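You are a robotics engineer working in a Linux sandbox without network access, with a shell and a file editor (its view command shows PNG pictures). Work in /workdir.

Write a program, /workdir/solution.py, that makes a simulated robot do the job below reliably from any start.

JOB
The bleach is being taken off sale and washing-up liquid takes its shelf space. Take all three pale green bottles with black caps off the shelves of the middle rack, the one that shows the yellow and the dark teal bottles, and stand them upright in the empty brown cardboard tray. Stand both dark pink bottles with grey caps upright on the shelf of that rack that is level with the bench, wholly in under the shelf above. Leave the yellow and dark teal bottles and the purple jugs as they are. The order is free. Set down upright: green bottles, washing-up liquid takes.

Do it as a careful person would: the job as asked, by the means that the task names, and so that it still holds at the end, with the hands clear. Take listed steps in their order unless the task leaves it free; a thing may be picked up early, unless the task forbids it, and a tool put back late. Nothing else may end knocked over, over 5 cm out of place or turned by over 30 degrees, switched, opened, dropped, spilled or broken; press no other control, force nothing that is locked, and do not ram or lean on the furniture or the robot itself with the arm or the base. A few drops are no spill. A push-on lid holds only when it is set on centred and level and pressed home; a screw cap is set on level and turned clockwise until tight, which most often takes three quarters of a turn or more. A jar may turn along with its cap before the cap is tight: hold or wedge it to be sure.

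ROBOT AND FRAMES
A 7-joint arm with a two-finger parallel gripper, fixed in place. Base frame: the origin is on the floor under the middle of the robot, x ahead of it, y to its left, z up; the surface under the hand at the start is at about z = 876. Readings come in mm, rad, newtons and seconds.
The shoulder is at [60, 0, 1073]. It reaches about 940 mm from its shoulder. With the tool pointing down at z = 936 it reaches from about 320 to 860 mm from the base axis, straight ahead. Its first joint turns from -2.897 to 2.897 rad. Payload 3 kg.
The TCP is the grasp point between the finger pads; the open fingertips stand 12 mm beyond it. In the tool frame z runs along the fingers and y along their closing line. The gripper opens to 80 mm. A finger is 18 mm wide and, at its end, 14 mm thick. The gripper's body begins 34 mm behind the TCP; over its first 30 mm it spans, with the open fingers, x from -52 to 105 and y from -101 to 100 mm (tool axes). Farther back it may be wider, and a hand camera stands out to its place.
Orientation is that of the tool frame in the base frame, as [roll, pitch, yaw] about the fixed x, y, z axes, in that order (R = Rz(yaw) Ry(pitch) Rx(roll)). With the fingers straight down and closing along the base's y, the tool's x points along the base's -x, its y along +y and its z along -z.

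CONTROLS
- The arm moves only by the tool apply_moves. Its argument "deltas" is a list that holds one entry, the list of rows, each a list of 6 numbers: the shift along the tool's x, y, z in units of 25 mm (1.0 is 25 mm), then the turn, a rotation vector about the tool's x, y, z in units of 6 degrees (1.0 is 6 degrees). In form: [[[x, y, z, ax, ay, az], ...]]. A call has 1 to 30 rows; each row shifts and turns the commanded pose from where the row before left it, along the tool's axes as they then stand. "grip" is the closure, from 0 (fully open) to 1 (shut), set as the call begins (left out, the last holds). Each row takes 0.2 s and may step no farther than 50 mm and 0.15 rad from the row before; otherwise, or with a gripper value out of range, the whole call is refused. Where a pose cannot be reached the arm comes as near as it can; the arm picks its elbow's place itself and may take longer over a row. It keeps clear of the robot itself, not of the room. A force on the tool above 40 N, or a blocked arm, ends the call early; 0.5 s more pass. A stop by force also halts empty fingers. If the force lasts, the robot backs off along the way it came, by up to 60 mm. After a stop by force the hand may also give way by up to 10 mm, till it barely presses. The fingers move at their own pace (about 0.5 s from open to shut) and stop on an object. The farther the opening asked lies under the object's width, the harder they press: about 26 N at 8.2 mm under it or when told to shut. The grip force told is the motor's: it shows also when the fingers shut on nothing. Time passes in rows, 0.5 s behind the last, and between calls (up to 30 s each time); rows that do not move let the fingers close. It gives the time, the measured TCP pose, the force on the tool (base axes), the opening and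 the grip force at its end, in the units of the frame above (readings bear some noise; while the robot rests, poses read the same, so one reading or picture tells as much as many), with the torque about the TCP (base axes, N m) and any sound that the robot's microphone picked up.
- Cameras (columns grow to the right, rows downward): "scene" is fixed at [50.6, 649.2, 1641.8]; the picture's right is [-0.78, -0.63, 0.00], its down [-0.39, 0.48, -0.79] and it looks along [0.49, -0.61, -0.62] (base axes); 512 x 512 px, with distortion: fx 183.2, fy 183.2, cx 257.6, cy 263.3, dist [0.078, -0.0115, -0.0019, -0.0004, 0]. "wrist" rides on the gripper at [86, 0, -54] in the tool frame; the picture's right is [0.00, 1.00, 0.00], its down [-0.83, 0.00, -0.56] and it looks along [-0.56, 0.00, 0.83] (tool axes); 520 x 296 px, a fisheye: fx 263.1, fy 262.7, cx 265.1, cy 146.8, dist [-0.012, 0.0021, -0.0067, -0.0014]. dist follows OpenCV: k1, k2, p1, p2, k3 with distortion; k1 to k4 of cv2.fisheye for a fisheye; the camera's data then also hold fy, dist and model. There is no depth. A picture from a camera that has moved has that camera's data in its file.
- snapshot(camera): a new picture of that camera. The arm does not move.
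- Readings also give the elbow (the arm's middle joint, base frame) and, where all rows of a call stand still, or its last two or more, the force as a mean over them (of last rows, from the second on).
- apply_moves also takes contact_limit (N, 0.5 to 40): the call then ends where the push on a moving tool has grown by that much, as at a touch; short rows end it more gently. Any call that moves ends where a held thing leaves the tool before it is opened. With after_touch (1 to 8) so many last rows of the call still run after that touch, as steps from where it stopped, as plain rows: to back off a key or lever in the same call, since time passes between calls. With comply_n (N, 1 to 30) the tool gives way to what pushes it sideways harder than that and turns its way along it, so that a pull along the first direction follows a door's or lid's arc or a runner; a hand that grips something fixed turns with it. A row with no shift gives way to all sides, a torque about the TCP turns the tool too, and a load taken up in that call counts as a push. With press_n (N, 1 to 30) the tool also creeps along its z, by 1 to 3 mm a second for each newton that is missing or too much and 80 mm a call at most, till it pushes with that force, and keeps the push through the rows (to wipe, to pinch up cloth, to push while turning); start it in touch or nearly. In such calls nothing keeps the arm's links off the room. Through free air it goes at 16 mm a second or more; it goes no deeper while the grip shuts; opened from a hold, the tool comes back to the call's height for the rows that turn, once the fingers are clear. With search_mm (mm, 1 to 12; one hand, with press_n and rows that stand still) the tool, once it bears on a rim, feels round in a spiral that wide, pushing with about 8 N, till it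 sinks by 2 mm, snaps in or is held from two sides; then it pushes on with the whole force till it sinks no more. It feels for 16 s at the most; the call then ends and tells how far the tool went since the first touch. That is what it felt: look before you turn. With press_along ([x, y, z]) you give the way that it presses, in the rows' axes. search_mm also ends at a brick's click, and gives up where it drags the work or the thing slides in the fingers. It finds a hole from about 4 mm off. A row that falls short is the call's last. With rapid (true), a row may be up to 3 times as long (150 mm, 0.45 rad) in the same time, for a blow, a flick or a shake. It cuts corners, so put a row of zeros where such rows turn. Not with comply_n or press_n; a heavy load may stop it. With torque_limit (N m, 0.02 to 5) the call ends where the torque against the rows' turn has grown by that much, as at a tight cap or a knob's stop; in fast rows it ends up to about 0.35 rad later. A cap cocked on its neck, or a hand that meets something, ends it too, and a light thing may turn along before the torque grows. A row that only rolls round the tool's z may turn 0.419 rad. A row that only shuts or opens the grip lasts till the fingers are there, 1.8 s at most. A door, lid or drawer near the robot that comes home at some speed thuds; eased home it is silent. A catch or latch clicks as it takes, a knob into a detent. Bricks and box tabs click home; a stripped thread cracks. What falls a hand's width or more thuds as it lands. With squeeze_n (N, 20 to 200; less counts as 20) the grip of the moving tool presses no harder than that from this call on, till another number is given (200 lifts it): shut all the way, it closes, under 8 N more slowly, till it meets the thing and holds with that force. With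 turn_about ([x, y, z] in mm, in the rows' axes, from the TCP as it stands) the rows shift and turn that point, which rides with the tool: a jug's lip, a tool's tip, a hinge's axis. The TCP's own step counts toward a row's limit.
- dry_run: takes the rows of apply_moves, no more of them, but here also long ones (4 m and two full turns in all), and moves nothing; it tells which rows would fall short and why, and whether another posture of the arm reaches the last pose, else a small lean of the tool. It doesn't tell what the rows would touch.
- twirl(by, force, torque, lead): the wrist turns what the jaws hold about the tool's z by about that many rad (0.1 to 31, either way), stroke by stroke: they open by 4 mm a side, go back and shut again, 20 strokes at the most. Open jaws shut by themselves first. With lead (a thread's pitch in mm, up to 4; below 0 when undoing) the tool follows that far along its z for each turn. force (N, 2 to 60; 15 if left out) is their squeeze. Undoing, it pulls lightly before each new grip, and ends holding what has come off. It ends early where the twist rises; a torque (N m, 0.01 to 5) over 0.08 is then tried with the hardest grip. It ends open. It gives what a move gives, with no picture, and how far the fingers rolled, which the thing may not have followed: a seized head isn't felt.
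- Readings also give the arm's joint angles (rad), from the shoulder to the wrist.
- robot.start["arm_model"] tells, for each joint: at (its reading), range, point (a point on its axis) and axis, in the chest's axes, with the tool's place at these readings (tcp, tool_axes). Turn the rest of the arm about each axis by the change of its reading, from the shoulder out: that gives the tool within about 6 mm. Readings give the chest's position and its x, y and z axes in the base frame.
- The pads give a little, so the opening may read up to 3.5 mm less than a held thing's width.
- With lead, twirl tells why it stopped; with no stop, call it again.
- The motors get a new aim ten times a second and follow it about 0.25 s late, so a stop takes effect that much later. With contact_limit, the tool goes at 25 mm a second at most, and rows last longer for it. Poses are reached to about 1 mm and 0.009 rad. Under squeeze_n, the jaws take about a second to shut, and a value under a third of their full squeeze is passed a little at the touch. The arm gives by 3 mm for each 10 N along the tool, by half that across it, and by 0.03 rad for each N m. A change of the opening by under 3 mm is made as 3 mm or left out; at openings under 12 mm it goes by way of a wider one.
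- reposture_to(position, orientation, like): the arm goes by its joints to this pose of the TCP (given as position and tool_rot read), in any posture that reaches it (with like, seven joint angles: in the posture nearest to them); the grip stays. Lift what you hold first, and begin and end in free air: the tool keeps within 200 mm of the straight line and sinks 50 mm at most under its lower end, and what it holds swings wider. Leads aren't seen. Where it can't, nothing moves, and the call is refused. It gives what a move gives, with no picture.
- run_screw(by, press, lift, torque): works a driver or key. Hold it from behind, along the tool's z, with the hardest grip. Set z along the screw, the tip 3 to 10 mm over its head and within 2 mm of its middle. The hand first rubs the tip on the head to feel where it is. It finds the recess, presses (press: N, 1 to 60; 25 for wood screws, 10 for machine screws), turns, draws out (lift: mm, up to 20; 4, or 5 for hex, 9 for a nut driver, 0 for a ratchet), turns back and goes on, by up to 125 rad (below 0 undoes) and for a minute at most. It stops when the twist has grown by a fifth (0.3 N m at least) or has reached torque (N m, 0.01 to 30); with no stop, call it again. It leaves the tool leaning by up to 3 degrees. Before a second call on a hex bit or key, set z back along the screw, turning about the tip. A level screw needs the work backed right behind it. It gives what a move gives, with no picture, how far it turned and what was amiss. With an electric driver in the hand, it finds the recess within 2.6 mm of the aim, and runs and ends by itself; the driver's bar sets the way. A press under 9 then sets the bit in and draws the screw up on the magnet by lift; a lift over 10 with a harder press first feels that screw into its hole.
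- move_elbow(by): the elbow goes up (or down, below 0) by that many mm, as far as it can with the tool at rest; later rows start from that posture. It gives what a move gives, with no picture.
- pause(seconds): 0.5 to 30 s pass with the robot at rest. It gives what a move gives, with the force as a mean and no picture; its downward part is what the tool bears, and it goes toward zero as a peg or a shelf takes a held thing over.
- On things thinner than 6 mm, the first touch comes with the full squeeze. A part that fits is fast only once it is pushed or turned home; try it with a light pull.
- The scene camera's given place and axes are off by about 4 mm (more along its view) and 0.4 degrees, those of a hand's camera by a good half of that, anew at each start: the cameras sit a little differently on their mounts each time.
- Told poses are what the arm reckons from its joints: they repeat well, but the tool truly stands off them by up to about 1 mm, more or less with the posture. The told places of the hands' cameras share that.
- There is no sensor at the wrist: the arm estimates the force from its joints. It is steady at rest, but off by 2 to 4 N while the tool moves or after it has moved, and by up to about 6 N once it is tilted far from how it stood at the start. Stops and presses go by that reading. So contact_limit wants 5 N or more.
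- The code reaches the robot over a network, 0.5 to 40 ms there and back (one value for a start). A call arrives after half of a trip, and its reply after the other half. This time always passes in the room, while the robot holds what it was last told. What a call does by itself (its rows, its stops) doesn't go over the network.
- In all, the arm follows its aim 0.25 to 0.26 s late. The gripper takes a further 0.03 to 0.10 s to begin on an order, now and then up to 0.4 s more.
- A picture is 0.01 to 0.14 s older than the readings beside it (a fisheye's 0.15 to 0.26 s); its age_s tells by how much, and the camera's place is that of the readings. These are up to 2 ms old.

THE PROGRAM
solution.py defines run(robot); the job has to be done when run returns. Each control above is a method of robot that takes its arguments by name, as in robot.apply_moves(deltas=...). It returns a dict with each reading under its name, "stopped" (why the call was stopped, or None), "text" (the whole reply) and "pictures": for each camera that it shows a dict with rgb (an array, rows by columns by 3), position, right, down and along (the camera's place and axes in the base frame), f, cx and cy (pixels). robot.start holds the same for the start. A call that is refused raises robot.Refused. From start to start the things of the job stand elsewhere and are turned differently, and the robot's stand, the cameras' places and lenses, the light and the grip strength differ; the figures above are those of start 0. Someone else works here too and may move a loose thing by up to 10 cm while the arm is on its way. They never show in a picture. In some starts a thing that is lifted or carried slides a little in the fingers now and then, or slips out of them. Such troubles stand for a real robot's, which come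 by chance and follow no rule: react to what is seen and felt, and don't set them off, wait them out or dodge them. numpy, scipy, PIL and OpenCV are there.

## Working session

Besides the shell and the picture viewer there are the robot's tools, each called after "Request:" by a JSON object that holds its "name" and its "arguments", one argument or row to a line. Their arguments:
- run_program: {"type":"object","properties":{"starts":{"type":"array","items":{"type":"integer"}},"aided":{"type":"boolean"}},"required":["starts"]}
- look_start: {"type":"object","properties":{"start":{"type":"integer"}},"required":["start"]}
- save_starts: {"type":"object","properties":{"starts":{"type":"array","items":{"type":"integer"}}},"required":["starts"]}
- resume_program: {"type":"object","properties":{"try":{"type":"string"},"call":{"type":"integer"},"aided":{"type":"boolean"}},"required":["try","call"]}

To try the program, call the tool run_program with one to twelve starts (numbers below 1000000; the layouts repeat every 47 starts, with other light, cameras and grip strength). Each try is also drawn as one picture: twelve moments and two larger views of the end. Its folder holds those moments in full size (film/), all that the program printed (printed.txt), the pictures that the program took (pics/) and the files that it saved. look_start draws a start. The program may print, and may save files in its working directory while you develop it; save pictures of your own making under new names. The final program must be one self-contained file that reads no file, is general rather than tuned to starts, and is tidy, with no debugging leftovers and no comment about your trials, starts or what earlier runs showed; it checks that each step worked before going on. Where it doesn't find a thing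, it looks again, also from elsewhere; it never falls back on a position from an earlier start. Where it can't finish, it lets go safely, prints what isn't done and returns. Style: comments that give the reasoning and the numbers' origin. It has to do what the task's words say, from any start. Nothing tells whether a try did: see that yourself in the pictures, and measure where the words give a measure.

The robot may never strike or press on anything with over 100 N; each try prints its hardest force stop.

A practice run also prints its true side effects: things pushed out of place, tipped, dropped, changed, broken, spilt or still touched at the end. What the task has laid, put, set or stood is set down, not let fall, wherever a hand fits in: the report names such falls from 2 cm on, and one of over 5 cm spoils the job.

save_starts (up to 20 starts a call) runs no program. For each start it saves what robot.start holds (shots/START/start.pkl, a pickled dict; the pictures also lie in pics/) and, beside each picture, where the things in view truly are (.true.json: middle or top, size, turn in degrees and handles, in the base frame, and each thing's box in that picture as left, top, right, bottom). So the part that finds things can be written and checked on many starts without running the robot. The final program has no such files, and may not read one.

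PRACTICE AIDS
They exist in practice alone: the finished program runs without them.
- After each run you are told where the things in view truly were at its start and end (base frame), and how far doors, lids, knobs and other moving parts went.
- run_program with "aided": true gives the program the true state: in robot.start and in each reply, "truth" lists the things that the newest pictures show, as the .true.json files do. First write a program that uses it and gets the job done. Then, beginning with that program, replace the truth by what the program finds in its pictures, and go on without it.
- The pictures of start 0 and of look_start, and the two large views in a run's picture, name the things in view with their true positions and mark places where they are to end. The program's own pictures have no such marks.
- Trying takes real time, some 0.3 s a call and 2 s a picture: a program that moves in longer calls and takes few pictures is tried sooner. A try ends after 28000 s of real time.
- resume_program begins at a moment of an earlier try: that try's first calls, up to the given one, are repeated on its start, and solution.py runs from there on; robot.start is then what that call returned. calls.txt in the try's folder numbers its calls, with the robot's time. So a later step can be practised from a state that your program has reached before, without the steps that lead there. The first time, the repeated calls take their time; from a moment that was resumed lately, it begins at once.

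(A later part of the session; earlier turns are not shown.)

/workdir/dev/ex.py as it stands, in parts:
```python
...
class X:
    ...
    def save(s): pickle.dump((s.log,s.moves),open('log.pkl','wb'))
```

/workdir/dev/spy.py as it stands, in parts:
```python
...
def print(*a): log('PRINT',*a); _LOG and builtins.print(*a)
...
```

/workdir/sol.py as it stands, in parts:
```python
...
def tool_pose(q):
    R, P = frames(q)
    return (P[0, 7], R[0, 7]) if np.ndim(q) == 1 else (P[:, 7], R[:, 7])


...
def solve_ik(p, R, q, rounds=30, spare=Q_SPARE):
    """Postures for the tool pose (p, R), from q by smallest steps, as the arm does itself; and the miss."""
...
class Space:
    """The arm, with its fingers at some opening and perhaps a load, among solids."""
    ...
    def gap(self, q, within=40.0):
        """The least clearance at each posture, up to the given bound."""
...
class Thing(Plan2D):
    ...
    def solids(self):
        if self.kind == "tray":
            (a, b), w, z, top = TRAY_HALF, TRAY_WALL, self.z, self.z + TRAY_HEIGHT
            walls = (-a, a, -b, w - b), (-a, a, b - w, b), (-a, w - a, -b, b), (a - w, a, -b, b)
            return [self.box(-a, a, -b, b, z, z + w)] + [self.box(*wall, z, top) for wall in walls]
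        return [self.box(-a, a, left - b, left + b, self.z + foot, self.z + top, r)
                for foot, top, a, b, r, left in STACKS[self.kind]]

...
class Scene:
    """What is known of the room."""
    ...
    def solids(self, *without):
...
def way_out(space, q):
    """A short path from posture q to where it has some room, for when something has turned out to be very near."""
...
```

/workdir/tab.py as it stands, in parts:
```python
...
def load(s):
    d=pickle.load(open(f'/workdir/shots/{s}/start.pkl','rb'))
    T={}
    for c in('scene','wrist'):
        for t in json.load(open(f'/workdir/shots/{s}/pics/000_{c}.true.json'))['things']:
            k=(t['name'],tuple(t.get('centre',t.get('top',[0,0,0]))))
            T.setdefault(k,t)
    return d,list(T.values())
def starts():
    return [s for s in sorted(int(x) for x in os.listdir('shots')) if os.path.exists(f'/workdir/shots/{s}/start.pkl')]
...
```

Request:
{"name": "run_program", "arguments": {
  "starts": [434937,468358,261745,295280,625701,406382,122387,461247,135398,860321,49023,747185]
}}

```text
start 434937: the program ran to its end; ended at 1254 s after 706 calls; force stops 0; side effects: none; picture: runs/045_start434937/film.png
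truly, at the start (base frame, mm): bleach bottle middle [764.0, 431.0, 976.0], turned -150.0 degrees; tray top [346.0, 338.0, 880.0], turned -2.0 degrees; bleach bottle middle [581.0, 608.0, 976.0], turned 177.0 degrees; bleach bottle middle [664.0, 327.0, 1350.0], turned -157.0 degrees; washing-up liquid bottle middle [672.0, -52.0, 982.0], turned -80.0 degrees; centre rack third shelf top [632.0, 582.0, 876.0], turned -45.0 degrees; washing-up liquid bottle middle [163.0, 609.0, 982.0], turned -123.0 degrees; price card middle [720.0, 222.0, 1583.0], turned -45.0 degrees; bleach cap middle [664.0, 327.0, 1446.0], turned -157.0 degrees
truly, at the end (base frame, mm): bleach bottle middle [446.0, 384.0, 980.0], turned 174.0 degrees; tray top [346.0, 338.0, 880.0], turned -2.0 degrees; bleach bottle middle [441.0, 286.0, 980.0], turned 150.0 degrees; bleach bottle middle [254.0, 387.0, 980.0], turned -16.0 degrees; washing-up liquid bottle middle [524.0, 542.0, 982.0], turned -104.0 degrees; centre rack third shelf top [632.0, 582.0, 876.0], turned -45.0 degrees; washing-up liquid bottle middle [773.0, 292.0, 982.0], turned 150.0 degrees; price card middle [720.0, 222.0, 1583.0], turned -45.0 degrees; floor cleaner cap middle [782.0, 247.0, 1489.0], turned -53.0 degrees; floor cleaner jug middle [785.0, 243.0, 1371.0], turned -53.0 degrees; lavender washing powder box middle [780.0, 214.0, 1713.0], turned -45.0 degrees; lemon washing powder box middle [665.0, 326.0, 1713.0], turned -44.0 degrees; price card middle [793.0, 150.0, 1215.0], turned -45.0 degrees; lemon washing powder box middle [558.0, 436.0, 1713.0], turned -45.0 degrees; floor cleaner cap middle [930.0, 392.0, 1489.0], turned -49.0 degrees; floor cleaner jug middle [933.0, 388.0, 1371.0], turned -49.0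 degrees
truly, parts that move: spray bottle trigger turns from 0 (shut) to 20 (open) degrees: -0 at the start, -0 to -0 on the way, -0 at the end
Looking again: something seems to have been moved.
Looking again: a bottle slipped out of the fingers.
Done: all five bottles are seen in their places.

start 468358: the program ran to its end; ended at 602 s after 368 calls; force stops 0; side effects: none; picture: runs/045_start468358/film.png
truly, at the start (base frame, mm): bleach bottle middle [754.0, 301.0, 976.0], turned 97.0 degrees; tray top [322.0, 402.0, 880.0], turned 169.0 degrees; bleach bottle middle [599.0, 568.0, 976.0], turned -103.0 degrees; bleach bottle middle [591.0, 514.0, 1350.0], turned -26.0 degrees; washing-up liquid bottle middle [601.0, -157.0, 982.0], turned 71.0 degrees; centre rack third shelf top [597.0, 618.0, 876.0], turned -45.0 degrees; washing-up liquid bottle middle [54.0, 484.0, 982.0], turned -122.0 degrees; bathroom cleaner cap middle [434.0, 599.0, 1475.0], turned -43.0 degrees; price card middle [685.0, 258.0, 1583.0], turned -45.0 degrees; bleach cap middle [591.0, 514.0, 1446.0], turned -26.0 degrees; bathroom cleaner bottle middle [434.0, 599.0, 1363.0], turned -43.0 degrees; lemon washing powder box middle [522.0, 472.0, 1713.0], turned -45.0 degrees; price card middle [308.0, 635.0, 1583.0], turned -45.0 degrees; lemon washing powder box middle [630.0, 362.0, 1713.0], turned -44.0 degrees; floor cleaner cap middle [747.0, 283.0, 1489.0], turned -53.0 degrees; lemon washing powder box middle [412.0, 579.0, 1713.0], turned -45.0 degrees
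truly, at the end (base frame, mm): bleach bottle middle [329.0, 447.0, 980.0], turned 141.0 degrees; tray top [322.0, 402.0, 880.0], turned 169.0 degrees; bleach bottle middle [235.0, 467.0, 980.0], turned 9.0 degrees; bleach bottle middle [411.0, 337.0, 980.0], turned -7.0 degrees; washing-up liquid bottle middle [737.0, 329.0, 982.0], turned 73.0 degrees; centre rack third shelf top [597.0, 618.0, 876.0], turned -45.0 degrees; washing-up liquid bottle middle [489.0, 575.0, 982.0], turned 96.0 degrees; price card middle [685.0, 258.0, 1583.0], turned -45.0 degrees; floor cleaner cap middle [747.0, 283.0, 1489.0], turned -53.0 degrees; floor cleaner jug middle [750.0, 279.0, 1371.0], turned -53.0 degrees; lavender washing powder box middle [744.0, 250.0, 1713.0], turned -45.0 degrees; lemon washing powder box middle [630.0, 362.0, 1713.0], turned -44.0 degrees; price card middle [757.0, 185.0, 1215.0], turned -45.0 degrees; lemon washing powder box middle [522.0, 472.0, 1713.0], turned -45.0 degrees; floor cleaner cap middle [894.0, 428.0, 1489.0], turned -49.0 degrees; floor cleaner jug middle [898.0, 424.0, 1371.0], turned -49.0 degrees
truly, parts that move: spray bottle trigger turns from 0 (shut) to 20 (open) degrees: -0 at the start, -0 to -0 on the way, -0 at the end
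Done: all five bottles are seen in their places.

start 261745: the program ran to its end; ended at 740 s after 381 calls; force stops 0; side effects: none; picture: runs/045_start261745/film.png
truly, at the start (base frame, mm): bleach bottle middle [754.0, 530.0, 976.0], turned -83.0 degrees; tray top [95.0, 545.0, 880.0], turned -147.0 degrees; bleach bottle middle [472.0, 815.0, 976.0], turned 139.0 degrees; bleach bottle middle [406.0, 658.0, 1350.0], turned -110.0 degrees; washing-up liquid bottle middle [437.0, 331.0, 982.0], turned -84.0 degrees; centre rack third shelf top [384.0, 830.0, 876.0], turned -45.0 degrees; washing-up liquid bottle middle [17.0, 830.0, 982.0], turned -146.0 degrees; price card middle [472.0, 470.0, 1583.0], turned -45.0 degrees; floor cleaner cap middle [534.0, 495.0, 1489.0], turned -53.0 degrees; price card middle [545.0, 397.0, 1215.0], turned -45.0 degrees; floor cleaner jug middle [538.0, 491.0, 1371.0], turned -53.0 degrees; washing-up liquid cap middle [437.0, 331.0, 1084.0], turned -84.0 degrees; lavender washing powder box middle [532.0, 462.0, 1713.0], turned -45.0 degrees
truly, at the end (base frame, mm): bleach bottle middle [122.0, 502.0, 980.0], turned 65.0 degrees; bleach bottle middle [202.0, 554.0, 980.0], turned -90.0 degrees; bleach bottle middle [66.0, 583.0, 980.0], turned -176.0 degrees; washing-up liquid bottle middle [521.0, 539.0, 982.0], turned -112.0 degrees; centre rack third shelf top [384.0, 830.0, 876.0], turned -45.0 degrees; washing-up liquid bottle middle [309.0, 760.0, 982.0], turned -140.0 degrees; price card middle [472.0, 470.0, 1583.0], turned -45.0 degrees; floor cleaner cap middle [534.0, 495.0, 1489.0], turned -53.0 degrees; floor cleaner jug middle [538.0, 491.0, 1371.0], turned -53.0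 degrees; lavender washing powder box middle [532.0, 462.0, 1713.0], turned -45.0 degrees; lemon washing powder box middle [418.0, 574.0, 1713.0], turned -44.0 degrees; price card middle [545.0, 397.0, 1215.0], turned -45.0 degrees; lemon washing powder box middle [310.0, 684.0, 1713.0], turned -45.0 degrees; floor cleaner jug middle [686.0, 636.0, 1371.0], turned -49.0 degrees; floor cleaner cap middle [544.0, 794.0, 1489.0], turned -49.0 degrees
truly, parts that move: spray bottle trigger turns from 0 (shut) to 20 (open) degrees: -0 at the start, -0 to -0 on the way, -0 at the end
Done: all five bottles are seen in their places.

start 295280: the program ran to its end; ended at 579 s after 368 calls; force stops 0; side effects: none; picture: runs/045_start295280/film.png
truly, at the start (base frame, mm): bleach bottle middle [720.0, 359.0, 976.0], turned 150.0 degrees; tray top [315.0, 263.0, 880.0], turned -37.0 degrees; bleach bottle middle [481.0, 538.0, 976.0], turned -177.0 degrees; bleach bottle middle [657.0, 519.0, 1350.0], turned -76.0 degrees; washing-up liquid bottle middle [591.0, 70.0, 982.0], turned -172.0 degrees; washing-up liquid bottle middle [255.0, 636.0, 982.0], turned -34.0 degrees; price card middle [649.0, 293.0, 1583.0], turned -45.0 degrees; lemon washing powder box middle [595.0, 397.0, 1713.0], turned -44.0 degrees; lemon washing powder box middle [487.0, 507.0, 1713.0], turned -45.0 degrees; floor cleaner cap middle [711.0, 318.0, 1489.0], turned -53.0 degrees
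truly, at the end (base frame, mm): bleach bottle middle [275.0, 370.0, 980.0], turned -113.0 degrees; bleach bottle middle [284.0, 226.0, 980.0], turned 118.0 degrees; bleach bottle middle [367.0, 167.0, 980.0], turned -8.0 degrees; washing-up liquid bottle middle [696.0, 369.0, 982.0], turned -177.0 degrees; centre rack third shelf top [561.0, 653.0, 876.0], turned -45.0 degrees; washing-up liquid bottle middle [488.0, 577.0, 983.0], turned -111.0 degrees; price card middle [649.0, 293.0, 1583.0], turned -45.0 degrees; floor cleaner cap middle [711.0, 318.0, 1489.0], turned -53.0 degrees; floor cleaner jug middle [715.0, 314.0, 1371.0], turned -53.0 degrees; lavender washing powder box middle [709.0, 285.0, 1713.0], turned -45.0 degrees; lemon washing powder box middle [595.0, 397.0, 1713.0], turned -44.0 degrees; price card middle [722.0, 221.0, 1215.0], turned -45.0 degrees; lemon washing powder box middle [487.0, 507.0, 1713.0], turned -45.0 degrees; floor cleaner jug middle [863.0, 459.0, 1371.0], turned -49.0 degrees; floor cleaner cap middle [721.0, 617.0, 1489.0], turned -49.0 degrees
truly, parts that move: spray bottle trigger turns from 0 (shut) to 20 (open) degrees: -0 at the start, -0 to -0 on the way, -0 at the end
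Done: all five bottles are seen in their places.

start 625701: the program ran to its end; ended at 716 s after 372 calls; force stops 0; side effects: none; picture: runs/045_start625701/film.png
truly, at the start (base frame, mm): bleach bottle middle [371.0, -623.0, 976.0], turned -112.0 degrees; tray top [356.0, -40.0, 880.0], turned -138.0 degrees; bleach bottle middle [733.0, -433.0, 976.0], turned 51.0 degrees; bleach bottle middle [636.0, -260.0, 1350.0], turned 10.0 degrees; washing-up liquid bottle middle [197.0, -438.0, 982.0], turned -142.0 degrees; centre rack third shelf top [759.0, -314.0, 876.0], turned -135.0 degrees; washing-up liquid bottle middle [560.0, 200.0, 982.0], turned 2.0 degrees; price card middle [399.0, -402.0, 1583.0], turned -135.0 degrees; floor cleaner cap middle [424.0, -464.0, 1489.0], turned -143.0 degrees; floor cleaner jug middle [420.0, -467.0, 1371.0], turned -143.0 degrees; lavender washing powder box middle [391.0, -462.0, 1713.0], turned -135.0 degrees; price card middle [327.0, -474.0, 1215.0], turned -135.0 degrees; lemon washing powder box middle [503.0, -347.0, 1713.0], turned -134.0 degrees; bleach cap middle [636.0, -260.0, 1446.0], turned 10.0 degrees; washing-up liquid cap middle [197.0, -438.0, 1084.0], turned -142.0 degrees; lemon washing powder box middle [613.0, -240.0, 1713.0], turned -135.0 degrees
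truly, at the end (base frame, mm): bleach bottle middle [389.0, -78.0, 980.0], turned 172.0 degrees; tray top [356.0, -40.0, 880.0], turned -138.0 degrees; bleach bottle middle [253.0, -72.0, 980.0], turned 7.0 degrees; bleach bottle middle [315.0, -145.0, 980.0], turned 94.0 degrees; washing-up liquid bottle middle [401.0, -519.0, 982.0], turned -113.0 degrees; centre rack third shelf top [759.0, -314.0, 876.0], turned -135.0 degrees; washing-up liquid bottle middle [715.0, -203.0, 982.0], turned -176.0 degrees; price card middle [399.0, -402.0, 1583.0], turned -135.0 degrees; floor cleaner cap middle [424.0, -464.0, 1489.0], turned -143.0 degrees; floor cleaner jug middle [420.0, -467.0, 1371.0], turned -143.0 degrees; lavender washing powder box middle [391.0, -462.0, 1713.0], turned -135.0 degrees; lemon washing powder box middle [503.0, -347.0, 1713.0], turned -134.0 degrees; price card middle [327.0, -474.0, 1215.0], turned -135.0 degrees; lemon washing powder box middle [613.0, -240.0, 1713.0], turned -135.0 degrees; floor cleaner cap middle [569.0, -612.0, 1489.0], turned -139.0 degrees; floor cleaner jug middle [565.0, -615.0, 1371.0], turned -139.0 degrees
truly, parts that move: spray bottle trigger turns from 0 (shut) to 20 (open) degrees: -0 at the start, -0 to -0 on the way, -0 at the end
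Done: all five bottles are seen in their places.

start 406382: the program ran to its end; ended at 846 s after 425 calls; force stops 0; side effects: none; picture: runs/045_start406382/film.png
truly, at the start (base frame, mm): bleach bottle middle [715.0, 339.0, 976.0], turned 27.0 degrees; tray top [129.0, 389.0, 880.0], turned -40.0 degrees; bleach bottle middle [610.0, 655.0, 976.0], turned 63.0 degrees; bleach bottle middle [391.0, 581.0, 1350.0], turned 50.0 degrees; washing-up liquid bottle middle [518.0, -75.0, 982.0], turned 49.0 degrees; centre rack third shelf top [455.0, 688.0, 876.0], turned -45.0 degrees; washing-up liquid bottle middle [37.0, 637.0, 982.0], turned -123.0 degrees; bleach cap middle [391.0, 581.0, 1446.0], turned 50.0 degrees; bathroom cleaner cap middle [293.0, 670.0, 1475.0], turned -43.0 degrees; bathroom cleaner bottle middle [293.0, 670.0, 1363.0], turned -43.0 degrees; price card middle [166.0, 705.0, 1583.0], turned -45.0 degrees; lemon washing powder box middle [381.0, 542.0, 1713.0], turned -45.0 degrees; price card middle [543.0, 328.0, 1583.0], turned -45.0 degrees; lemon washing powder box middle [271.0, 650.0, 1713.0], turned -45.0 degrees; lemon washing powder box middle [489.0, 432.0, 1713.0], turned -44.0 degrees
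truly, at the end (base frame, mm): bleach bottle middle [236.0, 354.0, 980.0], turned 160.0 degrees; bleach bottle middle [175.0, 290.0, 980.0], turned 77.0 degrees; bleach bottle middle [88.0, 484.0, 980.0], turned 151.0 degrees; washing-up liquid bottle middle [594.0, 401.0, 982.0], turned 68.0 degrees; centre rack third shelf top [455.0, 688.0, 876.0], turned -45.0 degrees; washing-up liquid bottle middle [346.0, 649.0, 982.0], turned 156.0 degrees; price card middle [543.0, 328.0, 1583.0], turned -45.0 degrees; floor cleaner cap middle [605.0, 354.0, 1489.0], turned -53.0 degrees; floor cleaner jug middle [609.0, 349.0, 1371.0], turned -53.0 degrees; lavender washing powder box middle [603.0, 320.0, 1713.0], turned -45.0 degrees; lemon washing powder box middle [489.0, 432.0, 1713.0], turned -44.0 degrees; price card middle [616.0, 256.0, 1215.0], turned -45.0 degrees; lemon washing powder box middle [381.0, 542.0, 1713.0], turned -45.0 degrees; floor cleaner cap middle [753.0, 499.0, 1489.0], turned -49.0 degrees; floor cleaner jug middle [757.0, 494.0, 1371.0], turned -49.0 degrees; floor cleaner cap middle [615.0, 652.0, 1489.0], turned -49.0 degrees
truly, parts that move: spray bottle trigger turns from 0 (shut) to 20 (open) degrees: -0 at the start, -0 to -0 on the way, -0 at the end
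Done: all five bottles are seen in their places.

start 122387: the program ran to its end; ended at 1080 s after 618 calls; force stops 0; side effects: none; picture: runs/045_start122387/film.png
truly, at the start (base frame, mm): bleach bottle middle [764.0, 431.0, 976.0], turned -150.0 degrees; tray top [346.0, 338.0, 880.0], turned -2.0 degrees; bleach bottle middle [581.0, 608.0, 976.0], turned 177.0 degrees; bleach bottle middle [664.0, 327.0, 1350.0], turned -157.0 degrees; washing-up liquid bottle middle [672.0, -52.0, 982.0], turned -80.0 degrees; centre rack third shelf top [632.0, 582.0, 876.0], turned -45.0 degrees; washing-up liquid bottle middle [163.0, 609.0, 982.0], turned -123.0 degrees; bleach cap middle [664.0, 327.0, 1446.0], turned -157.0 degrees; price card middle [720.0, 222.0, 1583.0], turned -45.0 degrees; lemon washing powder box middle [558.0, 436.0, 1713.0], turned -45.0 degrees
truly, at the end (base frame, mm): bleach bottle middle [249.0, 390.0, 980.0], turned -111.0 degrees; tray top [346.0, 338.0, 880.0], turned -2.0 degrees; bleach bottle middle [348.0, 389.0, 980.0], turned -98.0 degrees; bleach bottle middle [441.0, 389.0, 980.0], turned -71.0 degrees; washing-up liquid bottle middle [521.0, 542.0, 982.0], turned 6.0 degrees; centre rack third shelf top [632.0, 582.0, 876.0], turned -45.0 degrees; washing-up liquid bottle middle [771.0, 293.0, 982.0], turned 148.0 degrees; price card middle [720.0, 222.0, 1583.0], turned -45.0 degrees; floor cleaner cap middle [782.0, 247.0, 1489.0], turned -53.0 degrees; floor cleaner jug middle [785.0, 243.0, 1371.0], turned -53.0 degrees; lavender washing powder box middle [780.0, 214.0, 1713.0], turned -45.0 degrees; lemon washing powder box middle [665.0, 326.0, 1713.0], turned -44.0 degrees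; price card middle [793.0, 150.0, 1215.0], turned -45.0 degrees; lemon washing powder box middle [558.0, 436.0, 1713.0], turned -45.0 degrees; floor cleaner cap middle [930.0, 392.0, 1489.0], turned -49.0 degrees; floor cleaner jug middle [933.0, 388.0, 1371.0], turned -49.0 degrees
truly, parts that move: spray bottle trigger turns from 0 (shut) to 20 (open) degrees: -0 at the start, -0 to -0 on the way, -0 at the end
Looking again: something seems to have been moved.
Looking again: something seems to have been moved.
Done: all five bottles are seen in their places.

start 461247: the program ran to its end; ended at 1025 s after 557 calls; force stops 0; side effects: none; picture: runs/045_start461247/film.png
truly, at the start (base frame, mm): bleach bottle middle [638.0, -658.0, 976.0], turned -40.0 degrees; tray top [463.0, -36.0, 880.0], turned 65.0 degrees; bleach bottle middle [653.0, -507.0, 976.0], turned 157.0 degrees; bleach bottle middle [747.0, -385.0, 1350.0], turned -86.0 degrees; washing-up liquid bottle middle [126.0, -455.0, 982.0], turned -94.0 degrees; centre rack third shelf top [759.0, -385.0, 876.0], turned -135.0 degrees; washing-up liquid bottle middle [812.0, 176.0, 982.0], turned -49.0 degrees; price card middle [399.0, -473.0, 1583.0], turned -135.0 degrees; floor cleaner cap middle [424.0, -535.0, 1489.0], turned -143.0 degrees; floor cleaner jug middle [420.0, -538.0, 1371.0], turned -143.0 degrees; price card middle [327.0, -545.0, 1215.0], turned -135.0 degrees; washing-up liquid cap middle [126.0, -455.0, 1084.0], turned -94.0 degrees; lavender washing powder box middle [391.0, -532.0, 1713.0], turned -135.0 degrees
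truly, at the end (base frame, mm): bleach bottle middle [506.0, -53.0, 980.0], turned 78.0 degrees; tray top [463.0, -36.0, 880.0], turned 65.0 degrees; bleach bottle middle [546.0, 35.0, 980.0], turned 159.0 degrees; bleach bottle middle [376.0, -107.0, 980.0], turned -23.0 degrees; washing-up liquid bottle middle [473.0, -524.0, 982.0], turned -95.0 degrees; centre rack third shelf top [759.0, -385.0, 876.0], turned -135.0 degrees; washing-up liquid bottle middle [737.0, -260.0, 983.0], turned -66.0 degrees; price card middle [399.0, -473.0, 1583.0], turned -135.0 degrees; floor cleaner cap middle [424.0, -535.0, 1489.0], turned -143.0 degrees; floor cleaner jug middle [420.0, -538.0, 1371.0], turned -143.0 degrees; lavender washing powder box middle [391.0, -532.0, 1713.0], turned -135.0 degrees; lemon washing powder box middle [503.0, -418.0, 1713.0], turned -134.0 degrees; price card middle [327.0, -545.0, 1215.0], turned -135.0 degrees; lemon washing powder box middle [613.0, -310.0, 1713.0], turned -135.0 degrees; floor cleaner cap middle [569.0, -682.0, 1489.0], turned -139.0 degrees; floor cleaner jug middle [565.0, -686.0, 1371.0], turned -139.0 degrees
truly, parts that move: spray bottle trigger turns from 0 (shut) to 20 (open) degrees: -0 at the start, -0 to -0 on the way, -0 at the end
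Looking again: something seems to have been moved.
Done: all five bottles are seen in their places.

start 135398: the program ran to its end; ended at 722 s after 418 calls; force stops 0; side effects: none; picture: runs/045_start135398/film.png
truly, at the start (base frame, mm): bleach bottle middle [910.0, 5.0, 976.0], turned 127.0 degrees; tray top [396.0, 166.0, 880.0], turned -82.0 degrees; bleach bottle middle [895.0, 307.0, 976.0], turned -81.0 degrees; bleach bottle middle [801.0, 54.0, 1350.0], turned 161.0 degrees; washing-up liquid bottle middle [617.0, -267.0, 982.0], turned -91.0 degrees; centre rack third shelf top [859.0, 214.0, 876.0], turned -90.0 degrees; washing-up liquid bottle middle [486.0, 416.0, 982.0], turned 3.0 degrees; price card middle [666.0, -102.0, 1583.0], turned -90.0 degrees; floor cleaner cap middle [728.0, -128.0, 1489.0], turned -98.0 degrees; floor cleaner jug middle [727.0, -134.0, 1371.0], turned -98.0 degrees; price card middle [666.0, -205.0, 1215.0], turned -90.0 degrees
truly, at the end (base frame, mm): bleach bottle middle [345.0, 152.0, 980.0], turned -95.0 degrees; tray top [396.0, 166.0, 880.0], turned -82.0 degrees; bleach bottle middle [428.0, 268.0, 980.0], turned 34.0 degrees; bleach bottle middle [441.0, 173.0, 980.0], turned -105.0 degrees; washing-up liquid bottle middle [749.0, -84.0, 982.0], turned -73.0 degrees; centre rack third shelf top [859.0, 214.0, 876.0], turned -90.0 degrees; washing-up liquid bottle middle [750.0, 262.0, 982.0], turned -94.0 degrees; price card middle [666.0, -102.0, 1583.0], turned -90.0 degrees; floor cleaner cap middle [728.0, -128.0, 1489.0], turned -98.0 degrees; floor cleaner jug middle [727.0, -134.0, 1371.0], turned -98.0 degrees; lavender washing powder box middle [703.0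, -150.0, 1713.0], turned -91.0 degrees; lemon washing powder box middle [701.0, 10.0, 1713.0], turned -89.0 degrees; price card middle [666.0, -205.0, 1215.0], turned -90.0 degrees; lemon washing powder box middle [703.0, 164.0, 1713.0], turned -90.0 degrees; floor cleaner cap middle [935.0, -130.0, 1489.0], turned -94.0 degrees; floor cleaner jug middle [935.0, -136.0, 1371.0], turned -94.0 degrees
truly, parts that move: spray bottle trigger turns from 0 (shut) to 20 (open) degrees: -0 at the start, -0 to -0 on the way, -0 at the end
Done: all five bottles are seen in their places.

start 860321: the program ran to its end; ended at 2017 s after 1322 calls; force stops 0; side effects: none; picture: runs/045_start860321/film.png
truly, at the start (base frame, mm): bleach bottle middle [908.0, 339.0, 976.0], turned -92.0 degrees; tray top [277.0, 263.0, 880.0], turned 135.0 degrees; bleach bottle middle [638.0, 702.0, 976.0], turned -40.0 degrees; bleach bottle middle [628.0, 495.0, 1350.0], turned -152.0 degrees; washing-up liquid bottle middle [743.0, -27.0, 982.0], turned 114.0 degrees; centre rack third shelf top [597.0, 618.0, 876.0], turned -45.0 degrees; washing-up liquid bottle middle [0.0, 713.0, 982.0], turned -171.0 degrees; washing-up liquid cap middle [0.0, 713.0, 1084.0], turned -171.0 degrees; price card middle [196.0, 746.0, 1214.0], turned -45.0 degrees; bathroom cleaner cap middle [229.0, 796.0, 1101.0], turned -41.0 degrees; bathroom cleaner bottle middle [229.0, 796.0, 989.0], turned -41.0 degrees; toilet cleaner cap middle [378.0, 688.0, 1070.0], turned -51.0 degrees; toilet cleaner bottle middle [244.0, 788.0, 1343.0], turned -49.0 degrees; toilet cleaner bottle middle [330.0, 690.0, 1343.0], turned -48.0 degrees; toilet cleaner bottle middle [391.0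, 672.0, 969.0], turned -51.0 degrees; bleach tray middle [277.0, 263.0, 906.0], turned 135.0 degrees
truly, at the end (base frame, mm): bleach bottle middle [908.0, 339.0, 976.0], turned -92.0 degrees; tray top [277.0, 263.0, 880.0], turned 135.0 degrees; bleach bottle middle [638.0, 702.0, 976.0], turned -40.0 degrees; bleach bottle middle [628.0, 495.0, 1350.0], turned -152.0 degrees; washing-up liquid bottle middle [743.0, -27.0, 982.0], turned 114.0 degrees; centre rack third shelf top [597.0, 618.0, 876.0], turned -45.0 degrees; washing-up liquid bottle middle [0.0, 713.0, 982.0], turned -171.0 degrees; washing-up liquid cap middle [0.0, 713.0, 1084.0], turned -171.0 degrees; price card middle [196.0, 746.0, 1214.0], turned -45.0 degrees
Looking again: the rack was not found.
Looking again: the rack was not found.
Looking again: the rack was not found.
Looking again: the rack was not found.
Looking again: the rack was not found.
Looking again: the rack was not found.
Looking again: the rack was not found.
Looking again: the rack was not found.
Looking again: the rack was not found.
Looking again: the rack was not found.
Looking again: the rack was not found.
Looking again: the rack was not found.
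Not done: the rack was not found.

start 49023: the program ran to its end; ended at 814 s after 479 calls; force stops 0; side effects: none; picture: runs/045_start49023/film.png
truly, at the start (base frame, mm): bleach bottle middle [754.0, 530.0, 976.0], turned -83.0 degrees; tray top [95.0, 545.0, 880.0], turned -147.0 degrees; bleach bottle middle [472.0, 815.0, 976.0], turned 139.0 degrees; bleach bottle middle [406.0, 658.0, 1350.0], turned -110.0 degrees; washing-up liquid bottle middle [437.0, 331.0, 982.0], turned -84.0 degrees; centre rack third shelf top [384.0, 830.0, 876.0], turned -45.0 degrees; washing-up liquid bottle middle [17.0, 830.0, 982.0], turned -146.0 degrees
truly, at the end (base frame, mm): bleach bottle middle [195.0, 553.0, 980.0], turned -29.0 degrees; tray top [95.0, 545.0, 880.0], turned -147.0 degrees; bleach bottle middle [67.0, 592.0, 980.0], turned 70.0 degrees; bleach bottle middle [-14.0, 530.0, 980.0], turned -40.0 degrees; washing-up liquid bottle middle [518.0, 542.0, 982.0], turned -98.0 degrees; washing-up liquid bottle middle [341.0, 723.0, 982.0], turned -139.0 degrees; price card middle [472.0, 470.0, 1583.0], turned -45.0 degrees; floor cleaner cap middle [534.0, 495.0, 1489.0], turned -53.0 degrees; floor cleaner jug middle [538.0, 491.0, 1371.0], turned -53.0 degrees; lavender washing powder box middle [532.0, 462.0, 1713.0], turned -45.0 degrees; lemon washing powder box middle [418.0, 574.0, 1713.0], turned -44.0 degrees; price card middle [545.0, 397.0, 1215.0], turned -45.0 degrees; lemon washing powder box middle [310.0, 684.0, 1713.0], turned -45.0 degrees; floor cleaner jug middle [686.0, 636.0, 1371.0], turned -49.0 degrees; floor cleaner cap middle [544.0, 794.0, 1489.0], turned -49.0 degrees
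truly, parts that move: spray bottle trigger turns from 0 (shut) to 20 (open) degrees: -0 at the start, -0 to -0 on the way, -0 at the end
Looking again: no way was left for the bottle in the hand.
Done: all five bottles are seen in their places.

start 747185: the program ran to its end; ended at 522 s after 330 calls; force stops 0; side effects: none; picture: runs/045_start747185/film.png
truly, at the start (base frame, mm): bleach bottle middle [720.0, 359.0, 976.0], turned 150.0 degrees; tray top [315.0, 263.0, 880.0], turned -37.0 degrees; bleach bottle middle [481.0, 538.0, 976.0], turned -177.0 degrees; bleach bottle middle [657.0, 519.0, 1350.0], turned -76.0 degrees; washing-up liquid bottle middle [591.0, 70.0, 982.0], turned -172.0 degrees; washing-up liquid bottle middle [255.0, 636.0, 982.0], turned -34.0 degrees; price card middle [649.0, 293.0, 1583.0], turned -45.0 degrees; floor cleaner cap middle [711.0, 318.0, 1489.0], turned -53.0 degrees
truly, at the end (base frame, mm): bleach bottle middle [423.0, 236.0, 980.0], turned -175.0 degrees; tray top [315.0, 263.0, 880.0], turned -37.0 degrees; bleach bottle middle [264.0, 360.0, 980.0], turned 159.0 degrees; bleach bottle middle [210.0, 281.0, 980.0], turned 14.0 degrees; washing-up liquid bottle middle [487.0, 583.0, 983.0], turned -158.0 degrees; centre rack third shelf top [561.0, 653.0, 876.0], turned -45.0 degrees; washing-up liquid bottle middle [700.0, 365.0, 982.0], turned -98.0 degrees; price card middle [649.0, 293.0, 1583.0], turned -45.0 degrees; floor cleaner cap middle [711.0, 318.0, 1489.0], turned -53.0 degrees; floor cleaner jug middle [715.0, 314.0, 1371.0], turned -53.0 degrees; lavender washing powder box middle [709.0, 285.0, 1713.0], turned -45.0 degrees; lemon washing powder box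 middle [595.0, 397.0, 1713.0], turned -44.0 degrees; price card middle [722.0, 221.0, 1215.0], turned -45.0 degrees; lemon washing powder box middle [487.0, 507.0, 1713.0], turned -45.0 degrees; floor cleaner cap middle [859.0, 463.0, 1489.0], turned -49.0 degrees; floor cleaner jug middle [863.0, 459.0, 1371.0], turned -49.0 degrees
truly, parts that move: spray bottle trigger turns from 0 (shut) to 20 (open) degrees: -0 at the start, -0 to -0 on the way, -0 at the end
Done: all five bottles are seen in their places.
```

```bash
cd /workdir && export OMP_NUM_THREADS=1 && python3 -c "print(860321%47)"; ls runs/045_start860321/pics | head -40 | tr '\n' ' '; python3 - <<'EOF'
import glob
from PIL import Image
fs=sorted(glob.glob('/workdir/runs/045_start860321/pics/*_wrist.png'),key=lambda f:int(f.split('/')[-1].split('_')[0]))
print(len(fs))
W=Image.new('RGB',(520*3,296*3))
for i,f in enumerate(fs[:9]): W.paste(Image.open(f),(520*(i%3),296*(i//3)))
W.save('/tmp/m.png')
EOF
```

```text
33
000_scene.json 000_scene.png 000_wrist.json 000_wrist.png 1
```

View /tmp/m.png

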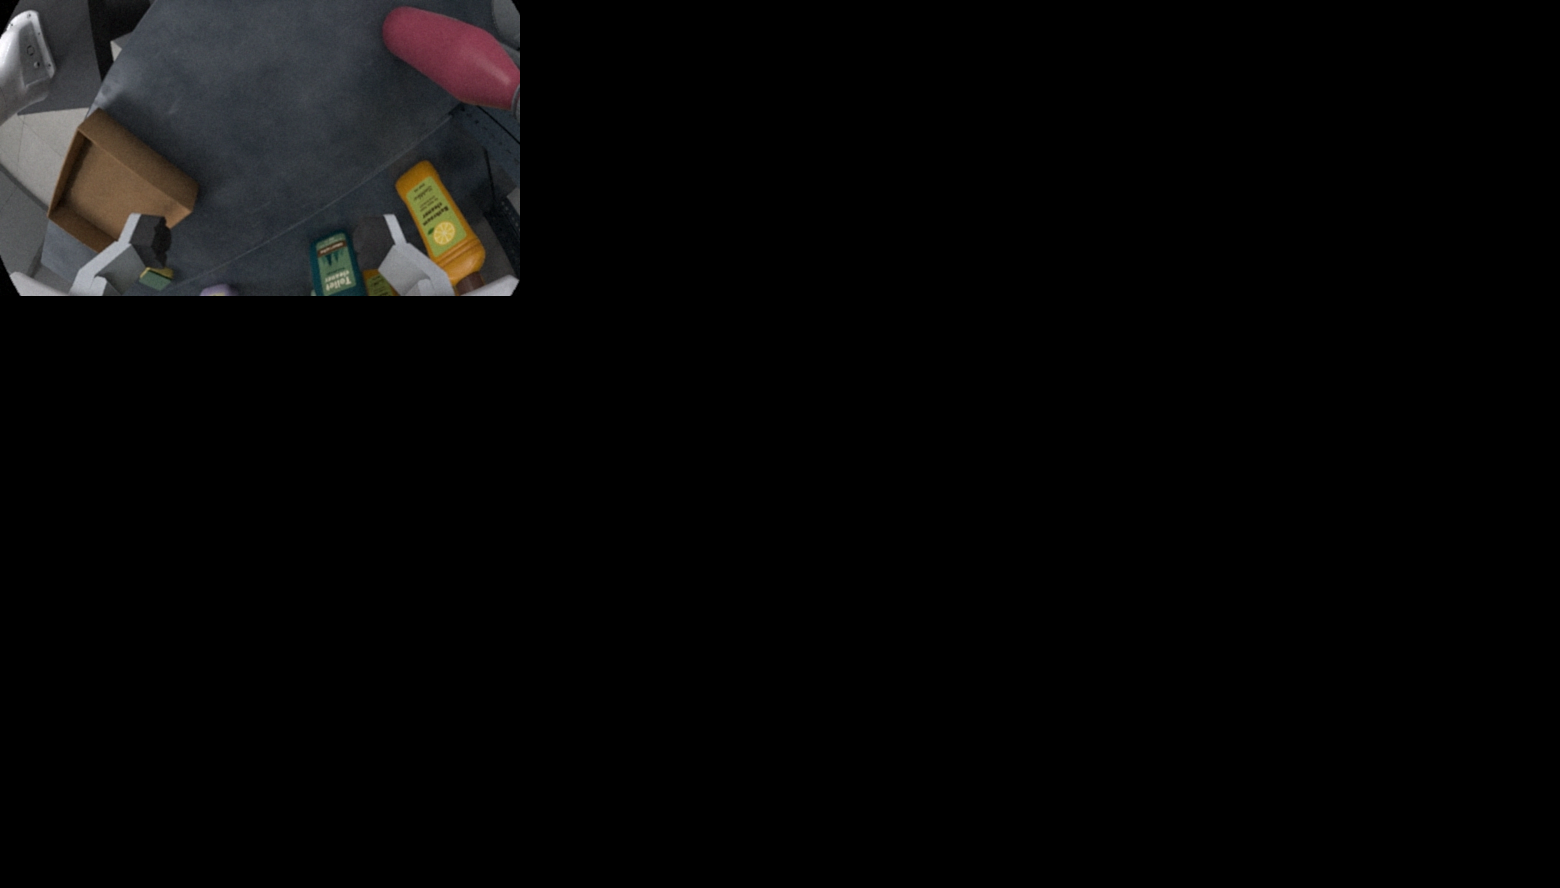

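```bash
cd /workdir && cat runs/045_start860321/pics/000_wrist.json; echo; head -12 runs/045_start860321/calls.txt; cat dev/../tab.py 2>/dev/null | head -30; ls shots | wc -l; ls shots | tr '\n' ' '
```

```text
{"position": [-34.0, 541.4, 1177.6], "right": [0.0, 1.0, 0.0006], "down": [0.827, -0.0004, 0.5622], "along": [0.5622, 0.0006, -0.827], "f": 263.1, "cx": 265.1, "cy": 146.8, "fy": 262.7, "dist": [-0.012, 0.0021, -0.0067, -0.0014], "model": "fisheye", "age_s": 0.23}
1 0.9 s apply_moves
2 2.7 s apply_moves
3 5.5 s apply_moves
4 8.0 s apply_moves
5 10.4 s apply_moves
6 12.8 s apply_moves
7 14.3 s apply_moves
8 15.1 s reposture_to
9 16.5 s apply_moves
10 18.2 s reposture_to
11 19.8 s reposture_to
12 21.3 s reposture_to
import json,pickle,os,glob
import numpy as np
def load(s):
    d=pickle.load(open(f'/workdir/shots/{s}/start.pkl','rb'))
    T={}
    for c in('scene','wrist'):
        for t in json.load(open(f'/workdir/shots/{s}/pics/000_{c}.true.json'))['things']:
            k=(t['name'],tuple(t.get('centre',t.get('top',[0,0,0]))))
            T.setdefault(k,t)
    return d,list(T.values())
def starts():
    return [s for s in sorted(int(x) for x in os.listdir('shots')) if os.path.exists(f'/workdir/shots/{s}/start.pkl')]
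def rack(T):
    sh=[t for t in T if t['name']=='centre rack third shelf'][0]
    a=np.radians(sh['yaw']+90); u=np.array([np.cos(a),np.sin(a)]); v=np.array([-u[1],u[0]])
    o=np.array(sh['top'][:2])-u*367/2
    return a,o,u,v
if __name__=='__main__':
  for s in starts():
    d,T=load(s)
    a,o,u,v=rack(T)
    f=lambda p:'(%4d,%4d)'%((np.array(p[:2])-o)@u,(np.array(p[:2])-o)@v)
    g=sorted([t for t in T if t['name']=='bleach bottle'],key=lambda t:(t['centre'][2],(np.array(t['centre'][:2])-o)@v))
    p=[t for t in T if t['name']=='washing-up liquid bottle']
    tr=[t for t in T if t['name']=='tray'][0]
    print('%2d a%3d rob'%(s,np.degrees(a)),f([0,0]),'cam',f(d['pictures']['scene']['position']),'G',' '.join(f(t['centre']) for t in g),'P',' '.join(f(t['centre']) for t in p),'T',f(tr['top']),'%4d'%((tr['yaw']-np.degrees(a))%180),[t['centre'][2] for t in g]==[976,976,1350],tr['size']==[292,192])
    for t in T:
        if 'size' not in t: print(t)
45
0 1 10 11 12 13 14 15 16 17 18 19 2 20 21 23 24 25 26 27 28 29 3 30 31 32 33 34 35 36 37 38 39 4 40 41 43 44 45 46 5 6 7 8 9 
```

Request:
{"name": "save_starts", "arguments": {
  "starts": [860321]
}}

```text
shots/860321: start.pkl, pics/000_scene.true.json, pics/000_wrist.true.json
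```

View /workdir/runs/045_start860321/film.png

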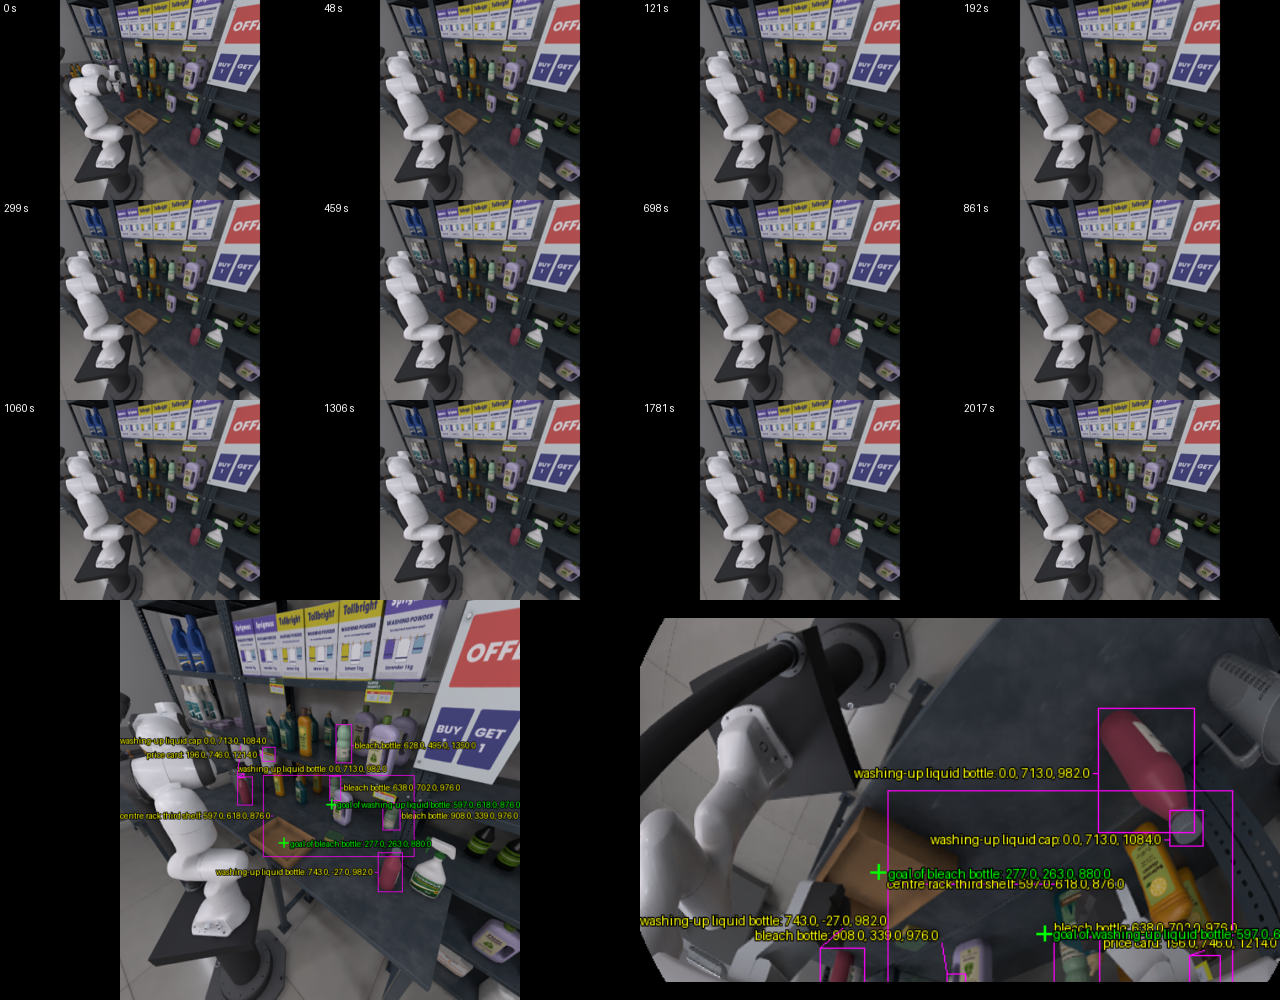

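```bash
cd /workdir && export OMP_NUM_THREADS=1 && cat > /tmp/t9.py <<'EOF'
import sys,pickle; sys.path[:0]=['/workdir','/workdir/dev']
from sol import *
import tab
np.set_printoptions(suppress=True,precision=2,linewidth=200)
for s in tab.starts():
    d=pickle.load(open(f'shots/{s}/start.pkl','rb'))
    q=np.array(d['joint angles']); p,R=tool_pose(q)
    sc=Scene(np.array(d['pictures']['scene']['position'])); sp=Space(sc.solids(),80)
    if p[2]<1280:
        for z in np.linspace(p[2],1280,8): q=solve_ik(np.r_[p[:2],z],R,q,spare=0)[0][0]
    g0=sp.gap(q)[0]
    if g0<10 or s==33:
        w=way_out(sp,q); w2=way_out(sp,w[-1])
        print(s,s%47,p.round(),q,'cam',np.round(d['pictures']['scene']['position']),'gap %.0f'%g0,len(w),tool_pose(w[-1])[0].round(),'%.0f'%sp.gap(w[-1])[0],'%.0f'%sp.gap(w2[-1])[0])
EOF
python3 /tmp/t9.py; cat > solution.py <<'EOF'
def run(robot):
    s = robot.start
    print(s["clock"], s["position"], s["tool_rot"], s["joint angles"], s["wrist_force"], s["grip_width"], s["stopped"])
EOF
sed -n 12,30p runs/045_start860321/calls.txt | tr '\n' ';'
```

```text
19 19 [  28.  335. 1461.] [ 1.51 -0.37  0.1   1.39  0.04  2.12  1.62] cam [ 400. -649. 1642.] gap 0 3 [  37.  338. 1457.] 5 5
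20 20 [  37.  334. 1461.] [ 1.4  -0.38  0.15  1.39  0.06  2.12  1.57] cam [ 400. -499. 1482.] gap 1 2 [  41.  335. 1458.] 3 3
33 33 [  38.  421. 1127.] [ 1.07 -0.45  0.41  1.95  0.18  1.61  1.45] cam [ 400. -499. 1641.] gap 2 2 [  41.  419. 1280.] 4 4
45 45 [  18.  336. 1490.] [ 1.43 -0.28  0.17  1.19  0.06  2.22  1.64] cam [ 400. -649. 1642.] gap 3 1 [  18.  336. 1490.] 3 3
860321 33 [  52.  541. 1123.] [ 1.3  -0.03  0.28  1.57  0.01  1.61  1.58] cam [ 400. -499. 1641.] gap -99 12 [  -5.  535. 1279.] -94 -89
12 21.3 s reposture_to;13 22.9 s reposture_to;14 24.4 s reposture_to;15 26.0 s reposture_to;16 27.5 s reposture_to;17 29.0 s reposture_to;18 30.5 s reposture_to;19 32.0 s reposture_to;20 33.5 s reposture_to;21 35.0 s reposture_to;22 36.5 s reposture_to;23 38.0 s reposture_to;24 39.5 s reposture_to;25 41.0 s reposture_to;26 42.5 s reposture_to;27 44.0 s reposture_to;28 45.5 s reposture_to;29 46.9 s reposture_to;30 48.5 s reposture_to;
```

Request:
{"name": "resume_program", "arguments": {
  "try": "runs/045_start860321",
  "call": 20
}}

```text
start 860321: the program ran to its end; ended at 33 s after 0 calls; force stops 0; side effects: none; picture: runs/047_start860321/film.png
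truly, at the start (base frame, mm): bleach bottle middle [908.0, 339.0, 976.0], turned -92.0 degrees; tray top [277.0, 263.0, 880.0], turned 135.0 degrees; bleach bottle middle [638.0, 702.0, 976.0], turned -40.0 degrees; bleach bottle middle [628.0, 495.0, 1350.0], turned -152.0 degrees; washing-up liquid bottle middle [743.0, -27.0, 982.0], turned 114.0 degrees; centre rack third shelf top [597.0, 618.0, 876.0], turned -45.0 degrees; washing-up liquid bottle middle [0.0, 713.0, 982.0], turned -171.0 degrees; washing-up liquid cap middle [0.0, 713.0, 1084.0], turned -171.0 degrees; price card middle [196.0, 746.0, 1214.0], turned -45.0 degrees; bathroom cleaner cap middle [229.0, 796.0, 1101.0], turned -41.0 degrees; bathroom cleaner bottle middle [229.0, 796.0, 989.0], turned -41.0 degrees; toilet cleaner cap middle [378.0, 688.0, 1070.0], turned -51.0 degrees; toilet cleaner bottle middle [244.0, 788.0, 1343.0], turned -49.0 degrees; toilet cleaner bottle middle [330.0, 690.0, 1343.0], turned -48.0 degrees; toilet cleaner bottle middle [391.0, 672.0, 969.0], turned -51.0 degrees; bleach tray middle [277.0, 263.0, 906.0], turned 135.0 degrees
truly, at the end (base frame, mm): bleach bottle middle [908.0, 339.0, 976.0], turned -92.0 degrees; tray top [277.0, 263.0, 880.0], turned 135.0 degrees; bleach bottle middle [638.0, 702.0, 976.0], turned -40.0 degrees; bleach bottle middle [628.0, 495.0, 1350.0], turned -152.0 degrees; washing-up liquid bottle middle [743.0, -27.0, 982.0], turned 114.0 degrees; centre rack third shelf top [597.0, 618.0, 876.0], turned -45.0 degrees; washing-up liquid bottle middle [0.0, 713.0, 982.0], turned -171.0 degrees; washing-up liquid cap middle [0.0, 713.0, 1084.0], turned -171.0 degrees; price card middle [196.0, 746.0, 1214.0], turned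 -45.0 degrees
33.5 [-129.1, 510.6, 1232.3] [-3.117, 0.084, 3.011] [1.424, -0.009, 0.522, 1.651, -0.058, 1.559, 2.08] [-0.6, -1.2, 0.3] 80.0 None
```

```bash
cd /workdir && cp dev/solution_v4.py solution.py; python3 -c "
L=[s for s in range(100,260) if s%47 not in (22,42)][:120]
for i in range(0,120,20): print(L[i:i+20])"
```

```text
[100, 101, 102, 103, 104, 105, 106, 107, 108, 109, 110, 111, 112, 113, 114, 115, 117, 118, 119, 120]
[121, 122, 123, 124, 125, 126, 127, 128, 129, 130, 131, 132, 133, 134, 135, 137, 138, 139, 140, 141]
[142, 143, 144, 145, 146, 147, 148, 149, 150, 151, 152, 153, 154, 155, 156, 157, 158, 159, 160, 161]
[162, 164, 165, 166, 167, 168, 169, 170, 171, 172, 173, 174, 175, 176, 177, 178, 179, 180, 181, 182]
[184, 185, 186, 187, 188, 189, 190, 191, 192, 193, 194, 195, 196, 197, 198, 199, 200, 201, 202, 203]
[204, 205, 206, 207, 208, 209, 211, 212, 213, 214, 215, 216, 217, 218, 219, 220, 221, 222, 223, 224]
```

Request:
{"name": "save_starts", "arguments": {
  "starts": [100,101,102,103,104,105,106,107,108,109,110,111,112,113,114,115,117,118,119,120]
}}

```text
shots/100: start.pkl, pics/000_scene.true.json, pics/000_wrist.true.json
shots/101: start.pkl, pics/000_scene.true.json, pics/000_wrist.true.json
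shots/102: start.pkl, pics/000_scene.true.json, pics/000_wrist.true.json
shots/103: start.pkl, pics/000_scene.true.json, pics/000_wrist.true.json
shots/104: start.pkl, pics/000_scene.true.json, pics/000_wrist.true.json
shots/105: start.pkl, pics/000_scene.true.json, pics/000_wrist.true.json
shots/106: start.pkl, pics/000_scene.true.json, pics/000_wrist.true.json
shots/107: start.pkl, pics/000_scene.true.json, pics/000_wrist.true.json
shots/108: start.pkl, pics/000_scene.true.json, pics/000_wrist.true.json
shots/109: start.pkl, pics/000_scene.true.json, pics/000_wrist.true.json
shots/110: start.pkl, pics/000_scene.true.json, pics/000_wrist.true.json
shots/111: start.pkl, pics/000_scene.true.json, pics/000_wrist.true.json
shots/112: start.pkl, pics/000_scene.true.json, pics/000_wrist.true.json
shots/113: start.pkl, pics/000_scene.true.json, pics/000_wrist.true.json
shots/114: start.pkl, pics/000_scene.true.json, pics/000_wrist.true.json
shots/115: start.pkl, pics/000_scene.true.json, pics/000_wrist.true.json
shots/117: start.pkl, pics/000_scene.true.json, pics/000_wrist.true.json
shots/118: start.pkl, pics/000_scene.true.json, pics/000_wrist.true.json
shots/119: start.pkl, pics/000_scene.true.json, pics/000_wrist.true.json
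shots/120: start.pkl, pics/000_scene.true.json, pics/000_wrist.true.json
```

Request:
{"name": "save_starts", "arguments": {
  "starts": [121,122,123,124,125,126,127,128,129,130,131,132,133,134,135,137,138,139,140,141]
}}

```text
shots/121: start.pkl, pics/000_scene.true.json, pics/000_wrist.true.json
shots/122: start.pkl, pics/000_scene.true.json, pics/000_wrist.true.json
shots/123: start.pkl, pics/000_scene.true.json, pics/000_wrist.true.json
shots/124: start.pkl, pics/000_scene.true.json, pics/000_wrist.true.json
shots/125: start.pkl, pics/000_scene.true.json, pics/000_wrist.true.json
shots/126: start.pkl, pics/000_scene.true.json, pics/000_wrist.true.json
shots/127: start.pkl, pics/000_scene.true.json, pics/000_wrist.true.json
shots/128: start.pkl, pics/000_scene.true.json, pics/000_wrist.true.json
shots/129: start.pkl, pics/000_scene.true.json, pics/000_wrist.true.json
shots/130: start.pkl, pics/000_scene.true.json, pics/000_wrist.true.json
shots/131: start.pkl, pics/000_scene.true.json, pics/000_wrist.true.json
shots/132: start.pkl, pics/000_scene.true.json, pics/000_wrist.true.json
shots/133: start.pkl, pics/000_scene.true.json, pics/000_wrist.true.json
shots/134: start.pkl, pics/000_scene.true.json, pics/000_wrist.true.json
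shots/135: start.pkl, pics/000_scene.true.json, pics/000_wrist.true.json
shots/137: start.pkl, pics/000_scene.true.json, pics/000_wrist.true.json
shots/138: start.pkl, pics/000_scene.true.json, pics/000_wrist.true.json
shots/139: start.pkl, pics/000_scene.true.json, pics/000_wrist.true.json
shots/140: start.pkl, pics/000_scene.true.json, pics/000_wrist.true.json
shots/141: start.pkl, pics/000_scene.true.json, pics/000_wrist.true.json
```

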